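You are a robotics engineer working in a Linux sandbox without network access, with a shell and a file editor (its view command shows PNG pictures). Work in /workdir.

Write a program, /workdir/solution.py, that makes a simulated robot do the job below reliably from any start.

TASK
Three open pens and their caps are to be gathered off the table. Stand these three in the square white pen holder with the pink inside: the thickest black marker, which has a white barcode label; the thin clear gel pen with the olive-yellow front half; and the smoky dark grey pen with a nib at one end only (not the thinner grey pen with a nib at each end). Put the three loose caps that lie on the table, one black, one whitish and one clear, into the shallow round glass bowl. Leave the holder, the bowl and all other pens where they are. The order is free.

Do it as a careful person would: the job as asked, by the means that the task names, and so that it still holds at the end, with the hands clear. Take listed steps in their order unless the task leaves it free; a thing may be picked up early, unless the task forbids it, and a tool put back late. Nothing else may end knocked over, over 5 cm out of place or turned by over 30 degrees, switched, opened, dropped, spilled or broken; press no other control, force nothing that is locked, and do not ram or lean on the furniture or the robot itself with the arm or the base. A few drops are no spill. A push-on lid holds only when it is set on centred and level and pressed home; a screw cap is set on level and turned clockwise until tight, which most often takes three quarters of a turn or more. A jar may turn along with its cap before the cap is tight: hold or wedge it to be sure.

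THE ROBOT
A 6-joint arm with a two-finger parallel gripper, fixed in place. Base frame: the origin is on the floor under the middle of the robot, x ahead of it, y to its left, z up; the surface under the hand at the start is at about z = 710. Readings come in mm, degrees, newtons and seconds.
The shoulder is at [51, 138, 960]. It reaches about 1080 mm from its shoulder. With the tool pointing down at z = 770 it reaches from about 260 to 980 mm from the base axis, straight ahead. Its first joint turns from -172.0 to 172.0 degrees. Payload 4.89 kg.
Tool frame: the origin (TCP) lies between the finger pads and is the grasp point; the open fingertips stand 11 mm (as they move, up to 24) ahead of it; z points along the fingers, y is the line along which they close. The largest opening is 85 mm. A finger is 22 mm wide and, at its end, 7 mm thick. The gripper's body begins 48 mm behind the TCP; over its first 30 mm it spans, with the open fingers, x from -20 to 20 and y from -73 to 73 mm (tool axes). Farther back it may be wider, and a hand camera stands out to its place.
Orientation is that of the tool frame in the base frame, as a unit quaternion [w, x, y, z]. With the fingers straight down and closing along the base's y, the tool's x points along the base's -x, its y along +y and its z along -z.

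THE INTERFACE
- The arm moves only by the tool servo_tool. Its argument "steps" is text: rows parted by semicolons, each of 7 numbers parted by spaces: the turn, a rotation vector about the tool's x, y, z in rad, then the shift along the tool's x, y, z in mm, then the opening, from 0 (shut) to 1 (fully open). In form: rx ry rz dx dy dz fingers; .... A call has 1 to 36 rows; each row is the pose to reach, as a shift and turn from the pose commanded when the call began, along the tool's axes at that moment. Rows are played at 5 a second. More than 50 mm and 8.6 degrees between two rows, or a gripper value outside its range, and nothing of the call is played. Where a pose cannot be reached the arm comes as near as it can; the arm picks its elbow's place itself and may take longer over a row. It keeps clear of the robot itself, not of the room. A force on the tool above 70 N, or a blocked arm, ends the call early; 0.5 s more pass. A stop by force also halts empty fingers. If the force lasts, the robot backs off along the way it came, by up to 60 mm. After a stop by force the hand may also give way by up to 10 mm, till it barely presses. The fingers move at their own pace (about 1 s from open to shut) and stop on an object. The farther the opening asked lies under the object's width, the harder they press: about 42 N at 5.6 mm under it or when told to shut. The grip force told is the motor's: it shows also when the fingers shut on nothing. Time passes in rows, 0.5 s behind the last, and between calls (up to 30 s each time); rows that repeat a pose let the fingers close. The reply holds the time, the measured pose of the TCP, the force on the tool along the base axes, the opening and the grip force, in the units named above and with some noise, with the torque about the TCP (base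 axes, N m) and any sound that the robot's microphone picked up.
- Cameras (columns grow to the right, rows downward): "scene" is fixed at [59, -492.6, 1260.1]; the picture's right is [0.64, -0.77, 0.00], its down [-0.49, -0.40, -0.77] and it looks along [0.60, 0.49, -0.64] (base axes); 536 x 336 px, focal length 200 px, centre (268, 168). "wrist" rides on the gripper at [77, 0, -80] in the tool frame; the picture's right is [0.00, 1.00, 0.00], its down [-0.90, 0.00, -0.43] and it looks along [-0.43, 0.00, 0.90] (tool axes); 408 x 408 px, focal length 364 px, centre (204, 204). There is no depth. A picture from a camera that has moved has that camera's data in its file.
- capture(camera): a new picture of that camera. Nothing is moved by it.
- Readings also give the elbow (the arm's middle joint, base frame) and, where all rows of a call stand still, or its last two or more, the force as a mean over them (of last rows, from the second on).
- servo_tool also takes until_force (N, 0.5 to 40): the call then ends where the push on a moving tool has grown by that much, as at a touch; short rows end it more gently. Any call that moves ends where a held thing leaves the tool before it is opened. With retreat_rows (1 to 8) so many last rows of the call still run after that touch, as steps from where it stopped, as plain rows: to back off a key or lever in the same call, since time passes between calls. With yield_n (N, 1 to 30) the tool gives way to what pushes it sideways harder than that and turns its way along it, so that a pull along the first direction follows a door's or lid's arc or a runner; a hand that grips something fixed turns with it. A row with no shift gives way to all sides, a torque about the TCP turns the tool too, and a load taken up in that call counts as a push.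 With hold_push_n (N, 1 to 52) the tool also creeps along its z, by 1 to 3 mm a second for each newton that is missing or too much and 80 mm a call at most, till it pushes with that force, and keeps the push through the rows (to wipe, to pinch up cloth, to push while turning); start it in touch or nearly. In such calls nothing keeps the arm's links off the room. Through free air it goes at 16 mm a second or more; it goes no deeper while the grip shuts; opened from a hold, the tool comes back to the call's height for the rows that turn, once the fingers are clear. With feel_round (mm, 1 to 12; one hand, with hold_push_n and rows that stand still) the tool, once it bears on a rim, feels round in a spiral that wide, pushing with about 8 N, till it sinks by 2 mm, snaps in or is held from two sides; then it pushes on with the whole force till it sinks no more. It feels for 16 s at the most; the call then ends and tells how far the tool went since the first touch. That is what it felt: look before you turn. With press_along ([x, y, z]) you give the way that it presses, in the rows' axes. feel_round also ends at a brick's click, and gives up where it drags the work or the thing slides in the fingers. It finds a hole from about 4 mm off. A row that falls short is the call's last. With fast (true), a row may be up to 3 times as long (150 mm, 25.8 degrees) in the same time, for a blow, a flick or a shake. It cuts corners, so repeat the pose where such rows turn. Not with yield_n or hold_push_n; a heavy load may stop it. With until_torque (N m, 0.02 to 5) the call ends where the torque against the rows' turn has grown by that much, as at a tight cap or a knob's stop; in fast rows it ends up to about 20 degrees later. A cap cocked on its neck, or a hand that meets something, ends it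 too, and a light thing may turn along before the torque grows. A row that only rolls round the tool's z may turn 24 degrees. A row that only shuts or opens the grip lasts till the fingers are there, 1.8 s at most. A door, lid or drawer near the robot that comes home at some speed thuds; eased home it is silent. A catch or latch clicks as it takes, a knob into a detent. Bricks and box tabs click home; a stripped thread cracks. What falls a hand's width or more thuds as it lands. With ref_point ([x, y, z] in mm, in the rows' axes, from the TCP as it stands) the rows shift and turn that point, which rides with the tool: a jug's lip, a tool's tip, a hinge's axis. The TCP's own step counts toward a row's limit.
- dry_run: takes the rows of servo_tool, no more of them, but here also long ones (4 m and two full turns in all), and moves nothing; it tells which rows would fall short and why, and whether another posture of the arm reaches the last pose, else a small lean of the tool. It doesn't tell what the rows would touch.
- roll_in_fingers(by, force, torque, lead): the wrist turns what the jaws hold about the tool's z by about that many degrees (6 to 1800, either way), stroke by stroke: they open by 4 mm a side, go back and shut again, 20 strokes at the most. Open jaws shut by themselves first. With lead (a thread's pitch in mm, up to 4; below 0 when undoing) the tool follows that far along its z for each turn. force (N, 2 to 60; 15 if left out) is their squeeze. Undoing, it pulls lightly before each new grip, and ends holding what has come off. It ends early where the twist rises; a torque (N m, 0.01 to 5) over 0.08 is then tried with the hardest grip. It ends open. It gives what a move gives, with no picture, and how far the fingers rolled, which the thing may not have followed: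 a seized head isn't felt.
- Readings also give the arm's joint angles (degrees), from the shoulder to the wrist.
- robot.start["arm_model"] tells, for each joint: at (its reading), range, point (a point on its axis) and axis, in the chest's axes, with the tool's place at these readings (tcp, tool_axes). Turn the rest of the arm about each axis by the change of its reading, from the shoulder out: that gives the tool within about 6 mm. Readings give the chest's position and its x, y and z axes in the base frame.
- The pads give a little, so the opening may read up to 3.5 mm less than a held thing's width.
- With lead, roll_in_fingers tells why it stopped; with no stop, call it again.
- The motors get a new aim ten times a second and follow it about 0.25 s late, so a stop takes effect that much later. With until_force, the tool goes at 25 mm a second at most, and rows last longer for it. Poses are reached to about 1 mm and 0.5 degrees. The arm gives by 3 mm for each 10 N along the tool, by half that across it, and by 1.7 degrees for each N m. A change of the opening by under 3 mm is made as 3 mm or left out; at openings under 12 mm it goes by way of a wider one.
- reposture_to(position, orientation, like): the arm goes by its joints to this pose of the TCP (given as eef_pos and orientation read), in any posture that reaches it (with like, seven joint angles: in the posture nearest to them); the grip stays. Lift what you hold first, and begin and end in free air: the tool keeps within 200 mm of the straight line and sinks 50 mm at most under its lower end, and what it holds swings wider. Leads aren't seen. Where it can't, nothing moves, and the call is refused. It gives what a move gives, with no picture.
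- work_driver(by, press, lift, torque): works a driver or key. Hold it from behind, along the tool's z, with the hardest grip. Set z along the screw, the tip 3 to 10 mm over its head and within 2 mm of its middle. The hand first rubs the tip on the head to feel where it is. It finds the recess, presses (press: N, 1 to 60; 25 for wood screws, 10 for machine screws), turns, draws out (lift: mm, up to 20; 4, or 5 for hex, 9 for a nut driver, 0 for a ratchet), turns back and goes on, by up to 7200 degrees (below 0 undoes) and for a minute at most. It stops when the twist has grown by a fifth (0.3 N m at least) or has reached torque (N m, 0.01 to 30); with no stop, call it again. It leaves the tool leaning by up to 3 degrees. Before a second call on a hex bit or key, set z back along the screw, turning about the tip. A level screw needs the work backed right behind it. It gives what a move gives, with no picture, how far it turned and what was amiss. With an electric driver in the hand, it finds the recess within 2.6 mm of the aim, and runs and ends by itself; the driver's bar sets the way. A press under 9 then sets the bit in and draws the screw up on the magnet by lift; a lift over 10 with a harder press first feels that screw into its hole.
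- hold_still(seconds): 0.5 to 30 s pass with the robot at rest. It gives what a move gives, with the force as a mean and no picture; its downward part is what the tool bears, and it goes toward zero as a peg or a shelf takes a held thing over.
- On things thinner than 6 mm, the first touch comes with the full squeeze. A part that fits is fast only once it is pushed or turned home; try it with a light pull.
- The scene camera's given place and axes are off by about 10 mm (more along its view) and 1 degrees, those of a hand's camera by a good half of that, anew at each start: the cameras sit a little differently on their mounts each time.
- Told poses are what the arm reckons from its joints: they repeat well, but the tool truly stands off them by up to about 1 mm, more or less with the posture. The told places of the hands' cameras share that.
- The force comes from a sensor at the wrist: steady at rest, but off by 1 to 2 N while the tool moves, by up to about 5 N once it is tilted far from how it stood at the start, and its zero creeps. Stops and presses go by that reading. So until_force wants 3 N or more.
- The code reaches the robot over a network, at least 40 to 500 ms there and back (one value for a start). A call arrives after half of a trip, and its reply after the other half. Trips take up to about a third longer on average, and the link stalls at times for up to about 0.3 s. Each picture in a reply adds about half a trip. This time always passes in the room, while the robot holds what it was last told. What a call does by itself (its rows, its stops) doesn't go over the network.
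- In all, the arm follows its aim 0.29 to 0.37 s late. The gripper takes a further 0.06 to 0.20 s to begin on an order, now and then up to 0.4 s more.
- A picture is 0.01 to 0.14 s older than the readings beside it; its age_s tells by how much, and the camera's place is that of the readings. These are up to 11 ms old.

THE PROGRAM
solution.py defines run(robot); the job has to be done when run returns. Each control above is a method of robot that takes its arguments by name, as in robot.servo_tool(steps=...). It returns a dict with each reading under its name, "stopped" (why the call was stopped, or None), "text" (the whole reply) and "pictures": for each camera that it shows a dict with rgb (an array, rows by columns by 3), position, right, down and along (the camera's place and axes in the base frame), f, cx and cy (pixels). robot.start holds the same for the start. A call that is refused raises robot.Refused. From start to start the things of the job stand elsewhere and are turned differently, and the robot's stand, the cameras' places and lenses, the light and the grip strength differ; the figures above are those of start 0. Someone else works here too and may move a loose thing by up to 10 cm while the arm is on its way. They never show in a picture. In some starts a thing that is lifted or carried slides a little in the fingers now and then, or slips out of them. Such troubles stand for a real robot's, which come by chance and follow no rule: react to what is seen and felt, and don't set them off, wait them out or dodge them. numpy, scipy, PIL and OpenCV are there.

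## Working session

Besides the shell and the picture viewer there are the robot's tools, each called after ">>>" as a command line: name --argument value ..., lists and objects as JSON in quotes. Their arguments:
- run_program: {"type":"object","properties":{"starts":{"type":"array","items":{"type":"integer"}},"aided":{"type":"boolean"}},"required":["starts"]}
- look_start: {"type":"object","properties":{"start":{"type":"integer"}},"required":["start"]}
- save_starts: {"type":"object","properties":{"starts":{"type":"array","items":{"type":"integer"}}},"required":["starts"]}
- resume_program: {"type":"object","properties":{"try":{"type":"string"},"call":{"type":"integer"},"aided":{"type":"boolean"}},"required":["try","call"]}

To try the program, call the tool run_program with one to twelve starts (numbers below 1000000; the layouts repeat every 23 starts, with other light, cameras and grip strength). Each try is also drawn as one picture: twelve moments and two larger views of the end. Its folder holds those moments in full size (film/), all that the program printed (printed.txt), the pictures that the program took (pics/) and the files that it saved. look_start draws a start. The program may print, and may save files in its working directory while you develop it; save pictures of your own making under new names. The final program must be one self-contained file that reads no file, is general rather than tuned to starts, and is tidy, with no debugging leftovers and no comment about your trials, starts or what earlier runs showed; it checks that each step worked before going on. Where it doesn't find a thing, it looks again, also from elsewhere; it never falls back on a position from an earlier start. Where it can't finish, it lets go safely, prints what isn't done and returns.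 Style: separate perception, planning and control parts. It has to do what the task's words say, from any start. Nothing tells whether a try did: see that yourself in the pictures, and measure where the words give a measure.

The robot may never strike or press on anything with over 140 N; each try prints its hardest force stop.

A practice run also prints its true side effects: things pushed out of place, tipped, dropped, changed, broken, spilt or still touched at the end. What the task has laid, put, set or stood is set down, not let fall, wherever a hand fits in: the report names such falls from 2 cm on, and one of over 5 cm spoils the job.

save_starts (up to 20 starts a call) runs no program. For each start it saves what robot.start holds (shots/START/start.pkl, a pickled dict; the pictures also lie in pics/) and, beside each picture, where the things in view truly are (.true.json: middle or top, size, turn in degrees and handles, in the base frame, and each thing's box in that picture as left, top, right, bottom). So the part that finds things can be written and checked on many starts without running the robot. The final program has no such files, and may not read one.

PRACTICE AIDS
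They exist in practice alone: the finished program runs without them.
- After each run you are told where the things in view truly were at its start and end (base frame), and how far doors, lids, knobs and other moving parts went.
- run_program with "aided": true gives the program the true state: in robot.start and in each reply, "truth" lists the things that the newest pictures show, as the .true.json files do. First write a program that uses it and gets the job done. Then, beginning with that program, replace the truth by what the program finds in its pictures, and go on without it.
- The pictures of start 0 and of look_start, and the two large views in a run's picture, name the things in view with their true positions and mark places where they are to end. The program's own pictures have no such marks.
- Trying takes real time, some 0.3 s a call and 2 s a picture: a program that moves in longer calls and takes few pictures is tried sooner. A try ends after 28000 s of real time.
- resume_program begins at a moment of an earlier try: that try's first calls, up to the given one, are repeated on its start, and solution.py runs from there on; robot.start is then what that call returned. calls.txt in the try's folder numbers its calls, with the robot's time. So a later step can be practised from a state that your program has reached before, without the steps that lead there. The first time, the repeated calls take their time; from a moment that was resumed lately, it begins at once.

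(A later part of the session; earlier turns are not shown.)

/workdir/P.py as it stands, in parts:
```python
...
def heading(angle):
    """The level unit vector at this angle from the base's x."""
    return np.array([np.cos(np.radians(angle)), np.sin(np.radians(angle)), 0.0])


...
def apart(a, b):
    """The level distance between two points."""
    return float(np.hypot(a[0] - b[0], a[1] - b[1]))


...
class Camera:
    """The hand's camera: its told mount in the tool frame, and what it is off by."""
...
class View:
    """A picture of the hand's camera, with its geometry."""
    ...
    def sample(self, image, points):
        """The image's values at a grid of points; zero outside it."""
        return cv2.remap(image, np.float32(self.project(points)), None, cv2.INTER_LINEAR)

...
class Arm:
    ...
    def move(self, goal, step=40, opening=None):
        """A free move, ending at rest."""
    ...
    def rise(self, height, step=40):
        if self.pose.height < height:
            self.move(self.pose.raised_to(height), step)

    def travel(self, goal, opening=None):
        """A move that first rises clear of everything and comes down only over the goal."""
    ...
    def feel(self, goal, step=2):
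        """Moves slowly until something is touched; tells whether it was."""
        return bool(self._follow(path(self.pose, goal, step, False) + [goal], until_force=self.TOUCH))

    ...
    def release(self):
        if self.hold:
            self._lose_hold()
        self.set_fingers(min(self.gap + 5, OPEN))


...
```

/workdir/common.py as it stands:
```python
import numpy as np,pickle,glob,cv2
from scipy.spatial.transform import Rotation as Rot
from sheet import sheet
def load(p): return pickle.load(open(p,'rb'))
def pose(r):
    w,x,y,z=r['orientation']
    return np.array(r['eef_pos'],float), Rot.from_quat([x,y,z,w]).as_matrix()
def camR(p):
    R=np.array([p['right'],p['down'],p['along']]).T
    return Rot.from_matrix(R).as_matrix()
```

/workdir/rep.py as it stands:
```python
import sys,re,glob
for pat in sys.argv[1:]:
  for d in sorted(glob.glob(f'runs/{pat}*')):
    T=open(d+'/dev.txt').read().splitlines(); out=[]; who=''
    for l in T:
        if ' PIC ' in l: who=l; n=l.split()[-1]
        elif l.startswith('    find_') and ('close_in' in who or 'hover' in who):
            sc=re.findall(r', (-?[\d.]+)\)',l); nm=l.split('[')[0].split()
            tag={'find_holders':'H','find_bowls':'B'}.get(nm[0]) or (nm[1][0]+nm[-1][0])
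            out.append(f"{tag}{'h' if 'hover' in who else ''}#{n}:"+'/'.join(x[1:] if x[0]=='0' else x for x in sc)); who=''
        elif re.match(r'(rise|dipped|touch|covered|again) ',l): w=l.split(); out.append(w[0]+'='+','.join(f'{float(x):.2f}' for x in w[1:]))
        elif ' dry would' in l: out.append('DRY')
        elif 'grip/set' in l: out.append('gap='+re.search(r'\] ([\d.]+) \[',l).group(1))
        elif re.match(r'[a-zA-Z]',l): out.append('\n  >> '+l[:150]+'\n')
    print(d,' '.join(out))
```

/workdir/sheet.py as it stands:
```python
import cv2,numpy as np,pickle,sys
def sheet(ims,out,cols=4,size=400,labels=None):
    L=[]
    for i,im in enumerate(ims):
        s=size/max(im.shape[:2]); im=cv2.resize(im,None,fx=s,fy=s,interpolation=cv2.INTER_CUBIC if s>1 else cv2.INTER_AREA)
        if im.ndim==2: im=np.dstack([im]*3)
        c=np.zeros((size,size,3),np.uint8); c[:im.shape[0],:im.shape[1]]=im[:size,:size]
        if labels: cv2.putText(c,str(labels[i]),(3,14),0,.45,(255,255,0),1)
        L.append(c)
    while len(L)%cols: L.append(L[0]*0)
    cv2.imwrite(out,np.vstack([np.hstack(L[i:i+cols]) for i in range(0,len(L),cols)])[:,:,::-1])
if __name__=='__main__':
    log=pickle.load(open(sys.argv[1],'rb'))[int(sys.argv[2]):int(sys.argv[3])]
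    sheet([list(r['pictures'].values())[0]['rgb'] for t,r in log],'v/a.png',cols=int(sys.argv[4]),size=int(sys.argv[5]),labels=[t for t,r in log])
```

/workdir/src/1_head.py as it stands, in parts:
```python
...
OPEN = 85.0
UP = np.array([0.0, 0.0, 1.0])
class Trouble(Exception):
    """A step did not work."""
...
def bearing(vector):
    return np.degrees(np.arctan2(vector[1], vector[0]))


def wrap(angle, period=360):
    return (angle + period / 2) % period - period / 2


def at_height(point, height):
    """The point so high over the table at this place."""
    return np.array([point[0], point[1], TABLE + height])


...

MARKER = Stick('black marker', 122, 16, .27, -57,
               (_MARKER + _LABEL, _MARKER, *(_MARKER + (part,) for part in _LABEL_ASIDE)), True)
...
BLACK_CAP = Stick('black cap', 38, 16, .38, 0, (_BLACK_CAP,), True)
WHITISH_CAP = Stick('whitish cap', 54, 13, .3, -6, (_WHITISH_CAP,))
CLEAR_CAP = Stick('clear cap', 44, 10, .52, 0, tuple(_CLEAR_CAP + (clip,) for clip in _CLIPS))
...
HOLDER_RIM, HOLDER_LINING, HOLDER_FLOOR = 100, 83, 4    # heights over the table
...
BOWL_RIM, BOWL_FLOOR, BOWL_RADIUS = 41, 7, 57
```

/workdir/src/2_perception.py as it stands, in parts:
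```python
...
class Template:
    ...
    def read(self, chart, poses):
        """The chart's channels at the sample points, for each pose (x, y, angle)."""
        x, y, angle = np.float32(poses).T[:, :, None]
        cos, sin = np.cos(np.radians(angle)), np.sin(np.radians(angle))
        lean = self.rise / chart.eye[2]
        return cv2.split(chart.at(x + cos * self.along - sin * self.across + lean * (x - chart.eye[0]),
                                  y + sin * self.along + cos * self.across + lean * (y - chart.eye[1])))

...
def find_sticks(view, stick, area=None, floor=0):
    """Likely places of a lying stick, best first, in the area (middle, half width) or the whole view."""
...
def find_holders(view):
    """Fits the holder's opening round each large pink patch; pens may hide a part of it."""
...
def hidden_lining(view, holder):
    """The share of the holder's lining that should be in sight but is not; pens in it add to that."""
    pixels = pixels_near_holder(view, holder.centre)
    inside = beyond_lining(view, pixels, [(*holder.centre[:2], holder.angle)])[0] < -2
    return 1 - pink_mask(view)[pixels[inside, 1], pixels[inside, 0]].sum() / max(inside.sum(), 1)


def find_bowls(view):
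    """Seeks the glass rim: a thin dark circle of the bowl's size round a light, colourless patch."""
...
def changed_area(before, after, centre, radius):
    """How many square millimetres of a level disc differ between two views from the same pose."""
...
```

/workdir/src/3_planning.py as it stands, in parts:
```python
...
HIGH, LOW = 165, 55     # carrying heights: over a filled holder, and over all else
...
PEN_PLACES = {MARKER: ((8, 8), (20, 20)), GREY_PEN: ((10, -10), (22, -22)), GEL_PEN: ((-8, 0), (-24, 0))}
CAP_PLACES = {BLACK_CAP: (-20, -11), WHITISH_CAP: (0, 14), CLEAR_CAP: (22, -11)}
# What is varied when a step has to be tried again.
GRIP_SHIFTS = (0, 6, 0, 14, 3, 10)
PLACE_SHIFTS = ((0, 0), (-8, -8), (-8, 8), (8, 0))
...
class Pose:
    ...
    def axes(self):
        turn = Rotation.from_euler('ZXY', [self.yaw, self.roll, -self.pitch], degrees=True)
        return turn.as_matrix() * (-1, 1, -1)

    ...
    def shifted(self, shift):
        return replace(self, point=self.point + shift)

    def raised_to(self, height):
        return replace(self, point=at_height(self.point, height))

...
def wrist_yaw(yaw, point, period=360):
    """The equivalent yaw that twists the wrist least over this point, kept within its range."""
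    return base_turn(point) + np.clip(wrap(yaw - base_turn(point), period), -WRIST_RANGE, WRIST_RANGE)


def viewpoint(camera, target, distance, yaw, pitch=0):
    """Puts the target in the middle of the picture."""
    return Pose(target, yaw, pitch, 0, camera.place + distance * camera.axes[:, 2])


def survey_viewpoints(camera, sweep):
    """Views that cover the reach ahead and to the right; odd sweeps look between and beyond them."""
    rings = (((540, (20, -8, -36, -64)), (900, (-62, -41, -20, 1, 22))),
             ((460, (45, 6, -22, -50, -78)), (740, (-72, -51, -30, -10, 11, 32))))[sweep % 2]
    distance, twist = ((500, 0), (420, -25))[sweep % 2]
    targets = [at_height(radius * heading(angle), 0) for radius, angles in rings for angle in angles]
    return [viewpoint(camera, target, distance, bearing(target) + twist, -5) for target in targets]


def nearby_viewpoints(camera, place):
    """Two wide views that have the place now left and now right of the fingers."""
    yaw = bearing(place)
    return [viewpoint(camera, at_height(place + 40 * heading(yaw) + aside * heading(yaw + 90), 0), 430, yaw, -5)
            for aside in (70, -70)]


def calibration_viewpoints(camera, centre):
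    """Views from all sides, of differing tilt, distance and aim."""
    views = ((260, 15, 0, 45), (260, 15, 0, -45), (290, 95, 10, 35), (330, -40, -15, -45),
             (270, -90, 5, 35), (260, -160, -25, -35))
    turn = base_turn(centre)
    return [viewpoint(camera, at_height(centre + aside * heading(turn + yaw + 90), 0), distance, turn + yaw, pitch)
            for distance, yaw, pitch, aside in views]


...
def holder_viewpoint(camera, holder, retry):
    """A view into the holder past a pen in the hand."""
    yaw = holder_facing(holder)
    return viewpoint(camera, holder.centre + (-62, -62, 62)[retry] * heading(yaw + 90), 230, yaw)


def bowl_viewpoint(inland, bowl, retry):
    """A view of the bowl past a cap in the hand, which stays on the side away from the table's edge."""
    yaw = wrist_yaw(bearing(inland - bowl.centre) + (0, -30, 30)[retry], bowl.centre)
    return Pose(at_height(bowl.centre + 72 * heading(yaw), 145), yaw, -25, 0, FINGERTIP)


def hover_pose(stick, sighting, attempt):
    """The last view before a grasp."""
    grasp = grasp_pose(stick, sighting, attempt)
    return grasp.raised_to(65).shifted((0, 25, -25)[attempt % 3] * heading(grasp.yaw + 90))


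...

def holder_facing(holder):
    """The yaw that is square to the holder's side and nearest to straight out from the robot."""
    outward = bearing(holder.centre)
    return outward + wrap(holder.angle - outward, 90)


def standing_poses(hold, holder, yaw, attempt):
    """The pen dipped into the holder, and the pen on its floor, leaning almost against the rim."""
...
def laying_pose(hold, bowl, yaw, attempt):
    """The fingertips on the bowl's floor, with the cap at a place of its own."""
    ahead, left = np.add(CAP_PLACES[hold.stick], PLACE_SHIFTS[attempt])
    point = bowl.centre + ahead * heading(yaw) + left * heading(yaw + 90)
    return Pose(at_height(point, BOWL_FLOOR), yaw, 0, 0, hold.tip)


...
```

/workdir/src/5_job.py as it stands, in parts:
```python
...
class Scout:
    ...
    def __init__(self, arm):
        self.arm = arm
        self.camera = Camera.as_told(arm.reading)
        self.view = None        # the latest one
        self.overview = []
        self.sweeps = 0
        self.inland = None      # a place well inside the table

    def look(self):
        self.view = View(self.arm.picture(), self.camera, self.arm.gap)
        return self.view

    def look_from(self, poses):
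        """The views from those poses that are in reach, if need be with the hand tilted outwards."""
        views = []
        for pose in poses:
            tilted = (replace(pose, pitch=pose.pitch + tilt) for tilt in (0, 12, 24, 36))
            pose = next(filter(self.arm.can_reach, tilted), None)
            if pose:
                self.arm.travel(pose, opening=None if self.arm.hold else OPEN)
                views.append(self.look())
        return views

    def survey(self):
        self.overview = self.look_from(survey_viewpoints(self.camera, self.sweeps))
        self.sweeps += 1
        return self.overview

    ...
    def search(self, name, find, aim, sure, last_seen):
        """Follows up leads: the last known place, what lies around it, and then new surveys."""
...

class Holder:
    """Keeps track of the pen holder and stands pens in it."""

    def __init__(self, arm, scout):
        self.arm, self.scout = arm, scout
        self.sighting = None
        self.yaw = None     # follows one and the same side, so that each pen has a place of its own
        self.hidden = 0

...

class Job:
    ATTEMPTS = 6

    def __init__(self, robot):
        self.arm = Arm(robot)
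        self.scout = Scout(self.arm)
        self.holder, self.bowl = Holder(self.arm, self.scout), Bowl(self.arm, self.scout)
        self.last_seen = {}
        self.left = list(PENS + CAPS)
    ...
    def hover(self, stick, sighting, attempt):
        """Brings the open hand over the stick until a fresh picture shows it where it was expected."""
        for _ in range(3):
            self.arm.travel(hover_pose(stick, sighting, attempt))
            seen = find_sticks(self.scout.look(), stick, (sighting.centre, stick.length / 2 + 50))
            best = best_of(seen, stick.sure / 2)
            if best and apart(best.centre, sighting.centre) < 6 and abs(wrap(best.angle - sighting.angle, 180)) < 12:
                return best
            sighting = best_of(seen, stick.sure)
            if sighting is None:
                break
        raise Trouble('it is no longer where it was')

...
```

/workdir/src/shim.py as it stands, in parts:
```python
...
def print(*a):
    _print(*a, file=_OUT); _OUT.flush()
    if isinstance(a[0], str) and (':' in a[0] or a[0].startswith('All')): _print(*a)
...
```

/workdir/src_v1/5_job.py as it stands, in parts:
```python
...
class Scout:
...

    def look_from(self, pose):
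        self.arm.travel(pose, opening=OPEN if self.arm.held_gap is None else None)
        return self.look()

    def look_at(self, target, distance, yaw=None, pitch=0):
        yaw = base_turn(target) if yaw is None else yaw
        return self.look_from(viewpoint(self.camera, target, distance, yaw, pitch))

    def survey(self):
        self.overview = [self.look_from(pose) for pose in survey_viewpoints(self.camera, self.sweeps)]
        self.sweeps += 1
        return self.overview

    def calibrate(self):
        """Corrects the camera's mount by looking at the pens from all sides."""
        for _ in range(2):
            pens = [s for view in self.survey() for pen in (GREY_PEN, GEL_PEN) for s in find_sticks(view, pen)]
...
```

```bash
cd /workdir && python3 - <<'EOF'
p='src/5_job.py'; s=open(p).read()
a=s.index('class Holder:'); b=s.index('class Job:')
s=s[:a]+'''class Container:
    """Keeps track of a container, and of how it looked inside when it was last seen."""

    def __init__(self, arm, scout):
        self.arm, self.scout = arm, scout
        self.sighting = self.view = self.viewpoint = None
        self.yaw = None     # kept from thing to thing, so that each has a place of its own

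    def locate(self):
        self.sighting = self.scout.search(self.NAME, self.find, self.aim, self.SURE, self.sighting)
        self.view, self.viewpoint = self.scout.view, self.scout.viewpoint
        self.yaw = self.facing()

    def has_more(self):
        """Looks again from the same pose; tells whether something has come in."""
        before, self.view = self.view, self.scout.look_from(self.viewpoint)
        print('covered', changed_area(before, self.view, at_height(self.sighting.centre, self.LEVEL), self.RADIUS))
        return changed_area(before, self.view, at_height(self.sighting.centre, self.LEVEL), self.RADIUS) > 80


class Holder(Container):
    NAME, SURE, LEVEL, RADIUS = 'holder', .72, HOLDER_RIM, 38

    def find(self, view):
        return find_holders(view)

    def aim(self, lead, retry):
        return holder_viewpoint(self.scout.camera, lead, retry)

    def facing(self):
        return holder_facing(self.sighting, self.yaw)

    def receive(self, hold):
        """Stands the held pen in the holder, nib down."""
        for attempt in range(len(PLACE_SHIFTS)):
            self.locate()
            dipped, standing = standing_poses(hold, self.sighting, self.yaw, attempt)
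            self.arm.move(dipped.raised_to(HIGH - 15), step=25)
            if not self.arm.feel(dipped, step=4) and self.surrounds_pen():
                self.arm.feel(standing, step=2.5)
                if self.arm.pose.height < max(standing.height + 4, HOLDER_FLOOR + 16):
                    self.arm.release()
                    here = self.arm.pose
                    self.arm.move(here.shifted(-45 * here.axes[:, 2] + 10 * UP), step=8)
                    self.arm.rise(HIGH + 20)
                    return
            print('again', self.arm.pose.height)
            self.arm.rise(HIGH - 15, step=10)
        raise Trouble('it would not go into the holder')

    def surrounds_pen(self):
        hidden = hidden_lining(self.scout.look(), self.sighting)
        print('dipped', hidden)
        return hidden < .75


class Bowl(Container):
    NAME, SURE, LEVEL, RADIUS = 'bowl', .5, BOWL_FLOOR + 5, BOWL_RADIUS - 9

    def find(self, view):
        return find_bowls(view)

    def aim(self, lead, retry):
        return bowl_viewpoint(self.scout.inland, lead, retry)

    def facing(self):
        return wrist_yaw(self.viewpoint.yaw if self.yaw is None else self.yaw, self.sighting.centre, 180)

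    def receive(self, hold):
        """Lays the held cap in the bowl, whose floor is felt to be higher than the table."""
        for attempt in range(len(PLACE_SHIFTS)):
            self.locate()
            goal = laying_pose(hold, self.sighting, self.yaw, attempt)
            self.arm.move(goal.raised_to(LOW), step=25)
            self.arm.feel(goal.raised_to(-4))
            print('touch', self.arm.pose.height - hold.taken_at.height)
            if BOWL_FLOOR / 2 < self.arm.pose.height - hold.taken_at.height < BOWL_FLOOR + 18:
                self.arm.release()
                self.arm.rise(LOW + 15, step=10)
                return
            self.arm.rise(LOW, step=10)
        raise Trouble('it would not go into the bowl')


'''+s[b:]
s=s.replace("wrist_yaw(self.viewpoint.yaw if self.yaw is None else self.yaw, self.sighting.centre, 180)","wrist_yaw(self.viewpoint.yaw if self.yaw is None else self.yaw, self.sighting.centre)")
a=s.index('    def look_from'); b=s.index('    def survey')
s=s[:a]+'''    def look_from(self, pose):
        self.arm.travel(pose, opening=None if self.arm.hold else OPEN)
        self.viewpoint = pose
        return self.look()

    def tour(self, poses):
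        """The views from those poses that are in reach, if need be with the hand tilted outwards."""
        views = []
        for pose in poses:
            tilted = (replace(pose, pitch=pose.pitch + tilt) for tilt in (0, 12, 24, 36))
            pose = next(filter(self.arm.can_reach, tilted), None)
            if pose:
                views.append(self.look_from(pose))
        return views

'''+s[b:]
for x in ('survey_viewpoints(','calibration_viewpoints(','[aim(','nearby_viewpoints('): s=s.replace('self.look_from('+x,'self.tour('+x)
s=s.replace("        self.view = None        # the latest one\n","        self.view = self.viewpoint = None   # the latest ones\n")
s=s.replace('''            self.arm.travel(hover_pose(stick, sighting, attempt))
            seen = find_sticks(self.scout.look(), stick,''','''            view = self.scout.look_from(hover_pose(stick, sighting, attempt))
            seen = find_sticks(view, stick,''')
open(p,'w').write(s)

p='src/3_planning.py'; s=open(p).read()
s=s.replace('''def holder_facing(holder):
    """The yaw that is square to the holder's side and nearest to straight out from the robot."""
    outward = bearing(holder.centre)
    return outward + wrap(holder.angle - outward, 90)
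''','''def holder_facing(holder, earlier=None):
    """A yaw square to the holder's side and about straight out from the robot; the earlier one if it will do."""
    outward = bearing(holder.centre)
    near = earlier if earlier is not None and abs(earlier - outward) < 55 else outward
    return near + wrap(holder.angle - near, 90)
''')
s=s.replace("CAP_PLACES = {BLACK_CAP: (-20, -11), WHITISH_CAP: (0, 14), CLEAR_CAP: (22, -11)}","CAP_PLACES = {BLACK_CAP: (-25, -10), WHITISH_CAP: (0, 15), CLEAR_CAP: (23, -11)}")
s=s.replace("GRIP_SHIFTS = (0, 6, 0, 14, 3, 10)","GRIP_SHIFTS = (0, 0, 3, 0, 8, 12)")
open(p,'w').write(s)
p='src/1_head.py'; s=open(p).read()
s=s.replace("122, 16, .27,","122, 16, .34,")
open(p,'w').write(s)
EOF
./build.sh
```

```text
(no output)
```

>>> run_program --starts '[5,6,7,8,9,10]' --aided true

```text
start 5: the program ran to its end; ended at 459 s after 205 calls; force stops 0; side effects: none; picture: runs/010_start5/film.png
truly, at the start (base frame, mm): thick black marker middle [632.0, -97.0, 718.0], turned -97.0 degrees; pen holder middle [898.0, -36.0, 761.0], turned -171.0 degrees; frosted glass bowl middle [412.0, -412.0, 730.0], turned 92.0 degrees; grey rollerball pen middle [634.0, -35.0, 715.0], turned -92.0 degrees; olive gel pen middle [633.0, -71.0, 714.0], turned -94.0 degrees; broad pen nib middle [576.0, -134.0, 714.0], turned to 0.0 degrees (shut 0.0, open 2.0); long double marker cap middle [602.0, -117.0, 716.0], turned 81.0 degrees; frosted gel pen middle [600.0, -219.0, 714.0], turned -97.0 degrees; grey twin-tip pen middle [637.0, -144.0, 714.0], turned -100.0 degrees; white gel pen middle [586.0, -244.0, 714.0], turned -90.0 degrees; peach gel pen middle [646.0, -135.0, 715.0], turned -99.0 degrees; short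 grey twin marker cap middle [560.0, -276.0, 721.0], turned 92.0 degrees; short red twin marker cap middle [558.0, -270.0, 714.0], turned 92.0 degrees; black sign pen middle [657.0, -161.0, 715.0], turned -99.0 degrees; black double marker middle [667.0, -128.0, 715.0], turned -99.0 degrees; black brush pen middle [673.0, -116.0, 715.0], turned -98.0 degrees
truly, at the end (base frame, mm): thick black marker middle [913.0, -17.0, 775.0], turned 105.0 degrees; pen holder middle [898.0, -36.0, 761.0], turned -171.0 degrees; thick marker cap middle [409.0, -438.0, 725.0], turned -32.0 degrees; frosted glass bowl middle [412.0, -412.0, 730.0], turned 92.0 degrees; grey rollerball pen middle [922.0, -52.0, 772.0], turned 86.0 degrees; rollerball cap middle [398.0, -404.0, 723.0], turned 150.0 degrees; olive gel pen middle [877.0, -40.0, 781.0], turned 100.0 degrees; olive gel pen cap middle [434.0, -398.0, 722.0], turned 149.0 degrees; short black twin marker cap middle [558.0, -318.0, 714.0], turned 90.0 degrees; short grey twin marker cap middle [560.0, -276.0, 721.0], turned 92.0 degrees; short fine liner cap middle [556.0, -299.0, 714.0], turned 90.0 degrees; short red twin marker cap middle [558.0, -270.0, 714.0], turned 92.0 degrees; blue gel pen middle [590.0, -286.0, 719.0], turned -89.0 degrees; black gel pen middle [598.0, -308.0, 714.0], turned -90.0 degrees; red gel pen middle [593.0, -280.0, 714.0], turned -88.0 degrees; white gel pen middle [586.0, -244.0, 714.0], turned -90.0 degrees
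truly, parts that move: broad pen nib turns from 0 (shut) to 2 (open) degrees: 0 at the start, 0 to 0 on the way, 0 at the end; album cover turns from 0 (shut) to 178 (open) degrees: -0 at the start, -0 to -0 on the way, -0 at the end; pen button slides from 0 (shut) to 5 (open) mm: -0 at the start, -0 to -0 on the way, -0 at the end
All three pens stand in the holder and all three caps lie in the bowl.

start 6: the program ran to its end; ended at 462 s after 197 calls; force stops 0; side effects: none; picture: runs/010_start6/film.png
truly, at the start (base frame, mm): thick black marker middle [582.0, -97.0, 718.0], turned -97.0 degrees; pen holder middle [931.0, -61.0, 761.0], turned 137.0 degrees; thick marker cap middle [592.0, -388.0, 717.0], turned -125.0 degrees; frosted glass bowl middle [275.0, -411.0, 730.0], turned -90.0 degrees; grey rollerball pen middle [584.0, -35.0, 715.0], turned -92.0 degrees; rollerball cap middle [554.0, -392.0, 715.0], turned 12.0 degrees; olive gel pen middle [583.0, -71.0, 714.0], turned -94.0 degrees; sponge middle [520.0, 240.0, 726.0]; dried-out brown marker middle [637.0, 296.0, 717.0], turned -90.0 degrees; album cover middle [855.0, 192.0, 748.0], turned to -0.0 degrees (shut 0.0, open 178.0); photo album middle [855.0, 194.0, 734.0], turned -91.0 degrees
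truly, at the end (base frame, mm): thick black marker middle [956.0, -61.0, 775.0], turned 51.0 degrees; pen holder middle [931.0, -61.0, 761.0], turned 137.0 degrees; thick marker cap middle [269.0, -435.0, 725.0], turned -40.0 degrees; frosted glass bowl middle [275.0, -411.0, 730.0], turned -90.0 degrees; rollerball cap middle [265.0, -402.0, 723.0], turned 141.0 degrees; olive gel pen cap middle [299.0, -399.0, 722.0], turned 141.0 degrees; short black twin marker cap middle [508.0, -319.0, 714.0], turned 90.0 degrees; short fine liner cap middle [506.0, -299.0, 714.0], turned 90.0 degrees; blue gel pen middle [540.0, -286.0, 719.0], turned -89.0 degrees; black gel pen middle [548.0, -308.0, 714.0], turned -90.0 degrees; red gel pen middle [542.0, -280.0, 714.0], turned -88.0 degrees; white gel pen middle [536.0, -244.0, 714.0], turned -90.0 degrees; black twin marker middle [572.0, -319.0, 714.0], turned -90.0 degrees; black fine liner middle [571.0, -299.0, 714.0], turned -90.0 degrees; black charcoal pencil middle [558.0, -259.0, 714.0], turned -88.0 degrees; dark sketching pencil middle [569.0, -291.0, 714.0], turned -90.0 degrees
truly, parts that move: album cover turns from 0 (shut) to 178 (open) degrees: -0 at the start, -0 to -0 on the way, -0 at the end; broad pen nib turns from 0 (shut) to 2 (open) degrees: 0 at the start, 0 to 0 on the way, 0 at the end; pen button slides from 0 (shut) to 5 (open) mm: -0 at the start, -0 to -0 on the way, -0 at the end; left table drawer slides from 0 (shut) to 280 (open) mm: -0 at the start, -0 to -0 on the way, -0 at the end
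All three pens stand in the holder and all three caps lie in the bowl.

start 7: the program ran to its end; ended at 509 s after 221 calls; force stops 0; side effects: none; picture: runs/010_start7/film.png
truly, at the start (base frame, mm): thick black marker middle [582.0, -97.0, 718.0], turned -97.0 degrees; pen holder middle [885.0, -100.0, 761.0], turned 40.0 degrees; thick marker cap middle [592.0, -388.0, 717.0], turned -125.0 degrees; frosted glass bowl middle [286.0, -606.0, 730.0], turned -180.0 degrees; grey rollerball pen middle [584.0, -35.0, 715.0], turned -92.0 degrees; rollerball cap middle [554.0, -392.0, 715.0], turned 12.0 degrees; olive gel pen cap middle [700.0, -436.0, 714.0], turned 81.0 degrees; short black twin marker cap middle [508.0, -319.0, 714.0], turned 90.0 degrees; short grey twin marker cap middle [510.0, -277.0, 721.0], turned 92.0 degrees; short fine liner cap middle [506.0, -299.0, 714.0], turned 90.0 degrees; blue gel pen middle [540.0, -286.0, 719.0], turned -89.0 degrees; black gel pen middle [548.0, -308.0, 714.0], turned -90.0 degrees; black twin marker middle [572.0, -319.0, 714.0], turned -90.0 degrees; black fine liner middle [571.0, -299.0, 714.0], turned -90.0 degrees; grey twin marker middle [574.0, -274.0, 721.0], turned -88.0 degrees; red gel pen middle [542.0, -280.0, 714.0], turned -88.0 degrees
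truly, at the end (base frame, mm): thick marker cap middle [284.0, -631.0, 725.0], turned -29.0 degrees; frosted glass bowl middle [286.0, -606.0, 730.0], turned -180.0 degrees; rollerball cap middle [273.0, -599.0, 723.0], turned 155.0 degrees; olive gel pen cap middle [307.0, -589.0, 722.0], turned 152.0 degrees
truly, parts that move: broad pen nib turns from 0 (shut) to 2 (open) degrees: 0 at the start, 0 to 0 on the way, 0 at the end; album cover turns from 0 (shut) to 178 (open) degrees: -0 at the start, -0 to -0 on the way, -0 at the end; pen button slides from 0 (shut) to 5 (open) mm: -0 at the start, -0 to -0 on the way, -0 at the end; left table drawer slides from 0 (shut) to 280 (open) mm: -0 at the start, -0 to -0 on the way, -0 at the end
smoky grey pen: the fingers did not get it
All three pens stand in the holder and all three caps lie in the bowl.

start 8: the program ran to its end; ended at 450 s after 200 calls; force stops 0; side effects: none; picture: runs/010_start8/film.png
truly, at the start (base frame, mm): thick black marker middle [582.0, -97.0, 718.0], turned -97.0 degrees; pen holder middle [755.0, -68.0, 761.0], turned 165.0 degrees; frosted glass bowl middle [366.0, -668.0, 730.0], turned -116.0 degrees; grey rollerball pen middle [584.0, -35.0, 715.0], turned -92.0 degrees; olive gel pen middle [583.0, -71.0, 714.0], turned -94.0 degrees; sponge middle [520.0, 240.0, 726.0]; dried-out brown marker middle [637.0, 296.0, 717.0], turned -90.0 degrees; long double marker cap middle [552.0, -117.0, 716.0], turned 81.0 degrees; black brush pen middle [623.0, -116.0, 715.0], turned -98.0 degrees
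truly, at the end (base frame, mm): thick black marker middle [777.0, -57.0, 775.0], turned 84.0 degrees; pen holder middle [755.0, -68.0, 761.0], turned 165.0 degrees; thick marker cap middle [368.0, -692.0, 725.0], turned -20.0 degrees; frosted glass bowl middle [366.0, -668.0, 730.0], turned -116.0 degrees; grey rollerball pen middle [769.0, -93.0, 772.0], turned 73.0 degrees; rollerball cap middle [351.0, -665.0, 723.0], turned 161.0 degrees; olive gel pen cap middle [384.0, -650.0, 722.0], turned 160.0 degrees; black twin marker middle [572.0, -318.0, 714.0], turned -90.0 degrees; scribble pad middle [525.0, -885.0, 715.0], turned -94.0 degrees; grey twin marker middle [574.0, -274.0, 721.0], turned -88.0 degrees; black charcoal pencil middle [558.0, -259.0, 714.0], turned -88.0 degrees; white gel pen middle [536.0, -244.0, 714.0], turned -90.0 degrees; phone stand middle [702.0, -823.0, 747.0], turned -114.0 degrees
truly, parts that move: broad pen nib turns from 0 (shut) to 2 (open) degrees: 0 at the start, 0 to 0 on the way, 0 at the end; album cover turns from 0 (shut) to 178 (open) degrees: -0 at the start, -0 to -0 on the way, -0 at the end; third album page turns from 0 (shut) to 152 (open) degrees: -0 at the start, -0 to -0 on the way, -0 at the end; pen button slides from 0 (shut) to 5 (open) mm: -0 at the start, -0 to -0 on the way, -0 at the end
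All three pens stand in the holder and all three caps lie in the bowl.

start 9: the program ran to its end; ended at 482 s after 205 calls; force stops 0; side effects: none; picture: runs/010_start9/film.png
truly, at the start (base frame, mm): thick black marker middle [632.0, -47.0, 718.0], turned -97.0 degrees; pen holder middle [776.0, -158.0, 761.0], turned 174.0 degrees; thick marker cap middle [642.0, -337.0, 717.0], turned -125.0 degrees; frosted glass bowl middle [308.0, -410.0, 730.0], turned -13.0 degrees; grey rollerball pen middle [634.0, 15.0, 715.0], turned -92.0 degrees; rollerball cap middle [604.0, -342.0, 715.0], turned 12.0 degrees; olive gel pen middle [633.0, -21.0, 714.0], turned -94.0 degrees; olive gel pen cap middle [750.0, -386.0, 714.0], turned 81.0 degrees; short black twin marker cap middle [558.0, -268.0, 714.0], turned 90.0 degrees; short fine liner cap middle [556.0, -249.0, 714.0], turned 90.0 degrees; short grey twin marker cap middle [560.0, -226.0, 721.0], turned 92.0 degrees; black gel pen middle [598.0, -258.0, 714.0], turned -90.0 degrees; blue gel pen middle [590.0, -236.0, 719.0], turned -89.0 degrees; black twin marker middle [622.0, -268.0, 714.0], turned -90.0 degrees; short red twin marker cap middle [558.0, -220.0, 714.0], turned 92.0 degrees; red gel pen middle [593.0, -230.0, 714.0], turned -88.0 degrees
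truly, at the end (base frame, mm): pen holder middle [776.0, -158.0, 761.0], turned 174.0 degrees; thick marker cap middle [301.0, -436.0, 725.0], turned -38.0 degrees; frosted glass bowl middle [308.0, -410.0, 730.0], turned -13.0 degrees; rollerball cap middle [296.0, -402.0, 723.0], turned 142.0 degrees; olive gel pen cap middle [332.0, -399.0, 722.0], turned 142.0 degrees; blue gel pen middle [590.0, -236.0, 719.0], turned -89.0 degrees; black gel pen middle [598.0, -258.0, 714.0], turned -90.0 degrees; white gel pen middle [586.0, -194.0, 714.0], turned -90.0 degrees; black twin marker middle [622.0, -268.0, 714.0], turned -90.0 degrees; black fine liner middle [621.0, -249.0, 714.0], turned -90.0 degrees; dark sketching pencil middle [619.0, -241.0, 714.0], turned -90.0 degrees; grey twin marker middle [624.0, -224.0, 721.0], turned -88.0 degrees; black charcoal pencil middle [608.0, -209.0, 714.0], turned -88.0 degrees; frosted gel pen middle [600.0, -169.0, 714.0], turned -97.0 degrees; left table drawer middle [392.0, -70.0, 612.0], slid to -0.0 (shut 0.0, open 280.0)
truly, parts that move: broad pen nib turns from 0 (shut) to 2 (open) degrees: 0 at the start, 0 to 0 on the way, 0 at the end; album cover turns from 0 (shut) to 178 (open) degrees: -0 at the start, -0 to -0 on the way, -0 at the end; pen button slides from 0 (shut) to 5 (open) mm: -0 at the start, -0 to -0 on the way, -0 at the end; left table drawer slides from 0 (shut) to 280 (open) mm: -0 at the start, -0 to -0 on the way, -0 at the end
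All three pens stand in the holder and all three caps lie in the bowl.

start 10: the program ran to its end; ended at 506 s after 240 calls; force stops 0; side effects: none; picture: runs/010_start10/film.png
truly, at the start (base frame, mm): thick black marker middle [632.0, -97.0, 718.0], turned -97.0 degrees; pen holder middle [801.0, -155.0, 761.0], turned 153.0 degrees; thick marker cap middle [642.0, -388.0, 717.0], turned -125.0 degrees; frosted glass bowl middle [420.0, -604.0, 730.0], turned 9.0 degrees; grey rollerball pen middle [634.0, -35.0, 715.0], turned -92.0 degrees; olive gel pen middle [633.0, -71.0, 714.0], turned -94.0 degrees; sponge middle [570.0, 240.0, 726.0]; dried-out brown marker middle [687.0, 296.0, 717.0], turned -90.0 degrees; album cover middle [905.0, 192.0, 748.0], turned to -0.0 degrees (shut 0.0, open 178.0)
truly, at the end (base frame, mm): thick black marker middle [827.0, -148.0, 775.0], turned 67.0 degrees; pen holder middle [801.0, -155.0, 761.0], turned 153.0 degrees; thick marker cap middle [420.0, -630.0, 725.0], turned -24.0 degrees; frosted glass bowl middle [420.0, -604.0, 730.0], turned 9.0 degrees; rollerball cap middle [407.0, -599.0, 723.0], turned 158.0 degrees; olive gel pen cap middle [440.0, -586.0, 722.0], turned 158.0 degrees; black twin marker middle [622.0, -319.0, 714.0], turned -90.0 degrees; blue gel pen middle [590.0, -286.0, 719.0], turned -89.0 degrees; grey twin marker middle [624.0, -274.0, 721.0], turned -88.0 degrees; red twin marker middle [622.0, -268.0, 715.0], turned -88.0 degrees; black charcoal pencil middle [608.0, -259.0, 714.0], turned -88.0 degrees; white gel pen middle [586.0, -244.0, 714.0], turned -90.0 degrees; frosted gel pen middle [600.0, -220.0, 714.0], turned -97.0 degrees;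 scribble pad middle [575.0, -885.0, 715.0], turned -94.0 degrees
truly, parts that move: album cover turns from 0 (shut) to 178 (open) degrees: -0 at the start, -0 to -0 on the way, -0 at the end; broad pen nib turns from 0 (shut) to 2 (open) degrees: 0 at the start, 0 to 0 on the way, 0 at the end
olive gel pen: it slipped out of the fingers
olive gel pen: the fingers did not get it
olive gel pen: it slipped out of the fingers
All three pens stand in the holder and all three caps lie in the bowl.
```

```bash
cd /workdir && python3 rep.py 010 | grep -v "^ *$\|>> cpu\|>> All"; cat > judge.py <<'EOF'
import sys,re,glob,numpy as np
N=('thick black marker','grey rollerball pen','olive gel pen','thick marker cap','rollerball cap','olive gel pen cap')
for pat in sys.argv[1:]:
  for d in sorted(glob.glob(f'runs/{pat}*')):
    T={};F={}
    for l in open(d+'/dev.txt'):
        m=re.match(r'   truth (.*?) (\(\[.*)',l)
        if m: T[m[1]]=eval(m[2]); F.setdefault(m[1],T[m[1]])
    o=[]
    for n in N:
        c=np.array(T[n][0]); h=np.array(T['pen holder' if n in N[:3] else 'frosted glass bowl'][0])
        o.append(f"{np.hypot(*(c-h)[:2]):.0f}/{c[2]-710:.0f}/{T[n][2]}")
    print(d,*o,'| moved:',[(n,round(float(np.linalg.norm(np.subtract(T[n][0],F[n][0]))))) for n in T if n not in N and np.linalg.norm(np.subtract(T[n][0],F[n][0]))>1.5])
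EOF
python3 judge.py 009 010;  awk '/olive gel pen \(/||/^olive/||/stopped/||/grip/' runs/010_start10/dev.txt | sed 's/gather.deliver.//; s/search.close_in.tour.look_from.//' | cut -c1-150 | sed -n 6,42p
```

```text
runs/010_start10 H#15:.98 bm#16:.56/.21 bmh#17:.66/.18 gap=16.3 H#18:.98 dipped=0.11 covered=1292.00 sp#21:.25 sph#22:.7/.36 gap=10.4 H#23:.94 dipped=0.34 covered=437.00 op#26:.82/.67 oph#27:.87/.34 gap=8.1 
  >> olive gel pen: it slipped out of the fingers
 op#28:.8/.63 oph#29:.88/.33 gap=0.0 
  >> olive gel pen: the fingers did not get it
 op#30:.9/.35 op#31:.61/.31 oph#32:.77/.34 gap=8.1 
  >> olive gel pen: it slipped out of the fingers
 op#33:.8/.63 oph#34:.82/.33 gap=8.1 H#35:.92 dipped=0.33 covered=195.00 B#38:.83 bc#39:.65/.09 bch#40:.46/.09 gap=16.6 B#41:.8 touch=7.90 covered=1293.00 wc#43:.43/.27 wch#44:.44/.25 gap=11.1 B#45:.84 touch=8.01 covered=669.00 cc#47:.81 cch#48:.8 gap=10.4 B#49:.82 touch=9.20 covered=364.00 
runs/010_start5 H#15:.97 bm#16:.54/.19 bmh#17:.66/.26 gap=16.5 H#18:.98 dipped=0.19 covered=1194.00 sp#21:.26 sph#22:.74/.38 gap=10.3 H#23:.92 dipped=0.36 covered=273.00 op#26:.87/.69 oph#27:.92/.34 gap=7.9 H#28:.91 dipped=0.37 covered=239.00 B#31:.88 bc#32:.67/.08 bch#33:.49 gap=17.2 B#34:.84 touch=7.90 covered=1073.00 wc#36:.43/.2 wch#37:.54/.26 gap=11.7 B#38:.83 touch=8.08 covered=630.00 cc#40:.81 cch#41:.74 gap=10.3 B#42:.85 touch=7.40 covered=448.00 
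runs/010_start6 H#15:.98 bm#16:.48/.17 bmh#17:.65/.25 gap=16.5 H#18:.98 dipped=0.11 covered=1132.00 sp#21:.37 sph#22:.62/.31 gap=10.5 H#23:.94 dipped=0.30 covered=348.00 op#26:.8/.64 oph#27:.91/.33 gap=8.0 H#28:.93 dipped=0.30 covered=186.00 B#31:.85 bc#32:.65/.13 bch#33:.49/.11 gap=16.8 B#34:.77 touch=7.90 covered=1059.00 wc#36:.39/.21 wch#37:.47/.21 gap=11.5 B#38:.79 touch=7.81 covered=729.00 cc#40:.83 cch#41:.76 gap=8.8 B#42:.78 touch=9.70 covered=495.00 
runs/010_start7 H#15:.99 bm#16:.52/.18 bmh#17:.64/.28 gap=16.3 H#18:.99 dipped=0.11 covered=1249.00 sp#21:.41 sph#22:.69/.35 gap=0.0 
  >> smoky grey pen: the fingers did not get it
 sp#23:.16/.07 sp#24:.2/.12 sp#25:.71/.37 sph#26:.68/.33 gap=10.3 H#27:.94 dipped=0.35 covered=188.00 op#30:.78/.74 oph#31:.9/.36 gap=7.9 H#32:.93 dipped=0.39 covered=203.00 B#35:.82 bc#36:.68/.08 bch#37:.51/.1 gap=16.8 B#38:.84 touch=8.30 covered=1300.00 wc#40:.51/.21 wch#41:.55/.25 gap=11.5 B#42:.81 touch=8.09 covered=672.00 cc#44:.83 cch#45:.78 gap=10.3 B#46:.76 touch=7.80 covered=411.00 
runs/010_start8 H#15:.98 bm#16:.53/.21 bmh#17:.65/.21 gap=16.4 H#18:.98 dipped=0.11 covered=1412.00 sp#21:.37/.19 sph#22:.7/.37 gap=10.4 H#23:.94 dipped=0.34 covered=384.00 op#26:.87/.73 oph#27:.91/.38 gap=8.1 H#28:.93 dipped=0.30 covered=220.00 B#31:.75 bc#32:.68/.09 bch#33:.49/.1 gap=17.2 B#34:.81 touch=7.80 covered=1298.00 wc#36:.51/.22 wch#37:.56/.25 gap=11.2 B#38:.75 touch=8.48 covered=710.00 cc#40:.83 cch#41:.78 gap=10.4 B#42:.79 touch=7.90 covered=409.00 
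runs/010_start9 H#15:.98 bm#16:.5/.14 bmh#17:.66/.25 gap=16.5 H#18:.99 dipped=0.20 covered=961.00 sp#21:.48/.24 sph#22:.74 gap=10.5 H#23:.93 dipped=0.35 covered=317.00 op#26:.76/.63 oph#27:.9/.32 gap=8.1 H#28:.91 dipped=0.42 covered=229.00 B#31:.86 bc#32:.7/.1 bch#33:.52 gap=17.3 B#34:.84 touch=7.80 covered=1086.00 wc#36:.46/.21 wch#37:.52/.26 gap=11.6 B#38:.85 touch=7.90 covered=623.00 cc#40:.83 cch#41:.75 gap=10.8 B#42:.83 touch=7.90 covered=441.00 
runs/009_start1 26/65/170 29/62/171 22/71/168 25/15/91 15/13/90 26/12/90 | moved: []
runs/009_start2 25/65/169 27/62/169 22/71/169 23/15/91 13/13/90 26/12/90 | moved: []
runs/009_start3 25/65/168 29/62/170 21/71/168 23/15/91 16/13/90 12/12/90 | moved: []
runs/009_start4 25/65/170 30/62/173 22/71/167 22/15/91 13/13/90 26/12/90 | moved: []
runs/010_start10 27/65/171 30/62/171 19/70/164 26/15/91 14/13/90 27/12/90 | moved: []
runs/010_start5 24/65/168 29/62/171 21/71/169 26/15/91 16/13/90 26/12/90 | moved: []
runs/010_start6 25/65/169 28/62/170 21/71/168 25/15/91 13/13/90 27/12/90 | moved: []
runs/010_start7 24/65/169 29/62/171 21/71/169 25/15/91 15/13/90 27/12/90 | moved: []
runs/010_start8 25/65/169 29/62/170 22/71/168 24/15/91 15/13/90 25/12/90 | moved: []
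runs/010_start9 25/65/169 30/62/171 21/71/168 27/15/91 14/13/90 26/12/90 | moved: []
113 pick/feel 239.0 [573.9, -66.1, 736.9] 12.6 [-0.1, -0.1, 0.6] 159.5 stopped in row 16: the force on the tool changed by as much as was asked; the c
115 pick/grip/set_fingers 242.0 [573.3, -67.2, 737.7] 8.1 [0.7, -0.2, -0.6] 159.3 
116 pick/move 243.8 [573.5, -66.5, 790.4] 0.0 [0.2, -0.2, -1.0] 159.4 stopped in row 7: the held thing left the tool; the commanded pose is now the me
   truth olive gel pen ([627.0, -71.0, 714.0], -94.0, 90)
olive gel pen: it slipped out of the fingers
   truth olive gel pen ([690.0, 2.0, 714.0], -94.0, 90)
125 pick/feel 258.6 [569.2, -66.3, 736.7] 12.9 [0.4, 0.1, -0.1] 158.6 stopped in row 16: the force on the tool changed by as much as was asked; the co
127 pick/grip/set_fingers 261.6 [568.4, -66.1, 737.7] 0.0 [0.2, 0.1, -0.9] 158.6 
olive gel pen: the fingers did not get it
142 pick/feel 288.6 [633.1, 4.5, 736.8] 12.6 [-0.1, 0.0, 0.4] 168.8 stopped in row 16: the force on the tool changed by as much as was asked; the comm
144 pick/grip/set_fingers 291.4 [633.5, 5.7, 737.8] 8.1 [0.4, 0.0, -0.2] 169.4 
145 pick/move 293.0 [633.6, 5.4, 783.1] 0.0 [0.4, -0.3, -0.7] 168.9 stopped in row 6: the held thing left the tool; the commanded pose is now the meas
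   truth olive gel pen ([689.0, 2.0, 714.0], -93.0, 90)
olive gel pen: it slipped out of the fingers
154 pick/feel 307.8 [630.6, 4.5, 736.9] 11.8 [0.6, 0.1, 0.3] 167.6 stopped in row 15: the force on the tool changed by as much as was asked; the comma
156 pick/grip/set_fingers 310.8 [629.5, 4.2, 737.9] 8.1 [0.3, 0.3, 0.4] 167.6 
   truth olive gel pen ([689.0, 2.0, 714.0], -92.0, 90)
   truth olive gel pen ([690.0, 1.0, 768.0], -93.0, 90)
   truth olive gel pen ([689.0, 1.0, 875.0], -93.0, 90)
   truth olive gel pen ([715.0, -182.0, 889.0], 49.0, 117)
   truth olive gel pen ([807.0, -158.0, 925.0], 35.0, 174)
   truth olive gel pen ([808.0, -159.0, 830.0], 35.0, 174)
   truth olive gel pen ([789.0, -149.0, 783.0], 35.0, 168)
166 receive/feel 343.5 [752.3, -132.0, 834.0] 8.1 [1.2, 0.7, -1.6] 1.3 stopped in row 4: the force on the tool changed by as much as was asked; the co
   truth olive gel pen ([787.0, -148.0, 780.0], 35.0, 166)
   truth olive gel pen ([784.0, -147.0, 780.0], 36.0, 164)
181 pick/feel 375.8 [640.2, -386.5, 734.1] 23.7 [0.0, -0.2, 1.6] -10.5 stopped in row 17: the force on the tool changed by as much as was asked; the c
183 pick/grip/set_fingers 378.8 [639.9, -387.1, 735.2] 16.6 [0.1, -0.4, 1.3] -10.4 
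191 receive/feel 399.8 [419.5, -631.0, 743.1] 16.6 [0.2, -0.4, 1.0] -139.2 stopped in row 26: the force on the tool changed by as much as was asked; t
204 pick/feel 427.2 [604.1, -398.4, 734.2] 20.7 [0.0, 0.1, 1.5] 28.9 stopped in row 16: the force on the tool changed by as much as was asked; the com
206 pick/grip/set_fingers 430.1 [603.1, -397.9, 735.5] 11.1 [0.0, 0.5, 0.3] 29.1 
213 receive/feel 450.8 [408.4, -592.7, 743.4] 11.1 [-0.1, 0.4, 1.0] -139.2 stopped in row 25: the force on the tool changed by as much as was asked; t
225 pick/feel 475.1 [748.6, -437.5, 734.3] 18.1 [0.7, 0.1, 1.3] -33.3 stopped in row 16: the force on the tool changed by as much as was asked; the co
227 pick/grip/set_fingers 478.1 [748.4, -437.1, 735.5] 10.4 [0.1, -0.2, 0.5] -32.8 
235 receive/feel 497.4 [439.3, -587.1, 744.6] 8.9 [0.2, 0.3, 0.7] -136.7 stopped in row 25: the force on the tool changed by as much as was asked; the
```

```bash
cd /workdir && export OMP_NUM_THREADS=1 OPENBLAS_NUM_THREADS=1 && cat > ds.py <<'EOF'
from common import *
import P,os
NAMES={'thick black marker':'MARKER','grey rollerball pen':'GREY_PEN','olive gel pen':'GEL_PEN','thick marker cap':'BLACK_CAP','rollerball cap':'WHITISH_CAP','olive gel pen cap':'CLEAR_CAP'}
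def views(run):
    L=load(run+'/log.pkl'); cam=P.Camera(*load(run+'/cam.pkl')); T={}
    for i,(w,r) in enumerate(L):
        for t in list(r['last'].get('truth',[]))+list(r.get('truth',[])): T[t['name']]=t
        yield i,w,P.View(r['pictures']['wrist'],cam,r['last']['finger_gap']),dict(T),r
def crop(v,c,ang,L=75,W=18,k=3):
    a,b=np.meshgrid(np.arange(-L,L,1/k),np.arange(-W,W,1/k))
    pts=c+a[...,None]*P.heading(ang)+b[...,None]*P.heading(ang-90)
    im=v.sample(v.rgb,pts); return np.uint8(np.clip(im*(150/max(np.median(im),1)),0,255))
EOF
cat > t2.py <<'EOF'
from ds import *
ims=[]
for run in sorted(glob.glob('runs/010*')):
    for i,w,v,T,r in views(run):
        if i in (21,22,23,24,25) and ('find_stick' in w or 'hover' in w):
            t=T['grey rollerball pen']; c=np.array(t['centre'])
            f=[s for s in P.find_sticks(v,P.GREY_PEN) if P.apart(s.centre,c)<8]
            im=crop(v,c,f[0].angle if f else t['yaw']+90)
            cv2.putText(im,f'{run[-2:]} {i} {f[0].score if f else 0:.2f}',(2,12),0,.45,(255,255,0)); ims.append(im)
ims+=[ims[0]*0]*(-len(ims)%3)
cv2.imwrite('v/a.png',np.vstack([np.hstack(ims[i:i+3]) for i in range(0,len(ims),3)])[...,::-1])
EOF
python3 t2.py
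```

```text
(no output)
```

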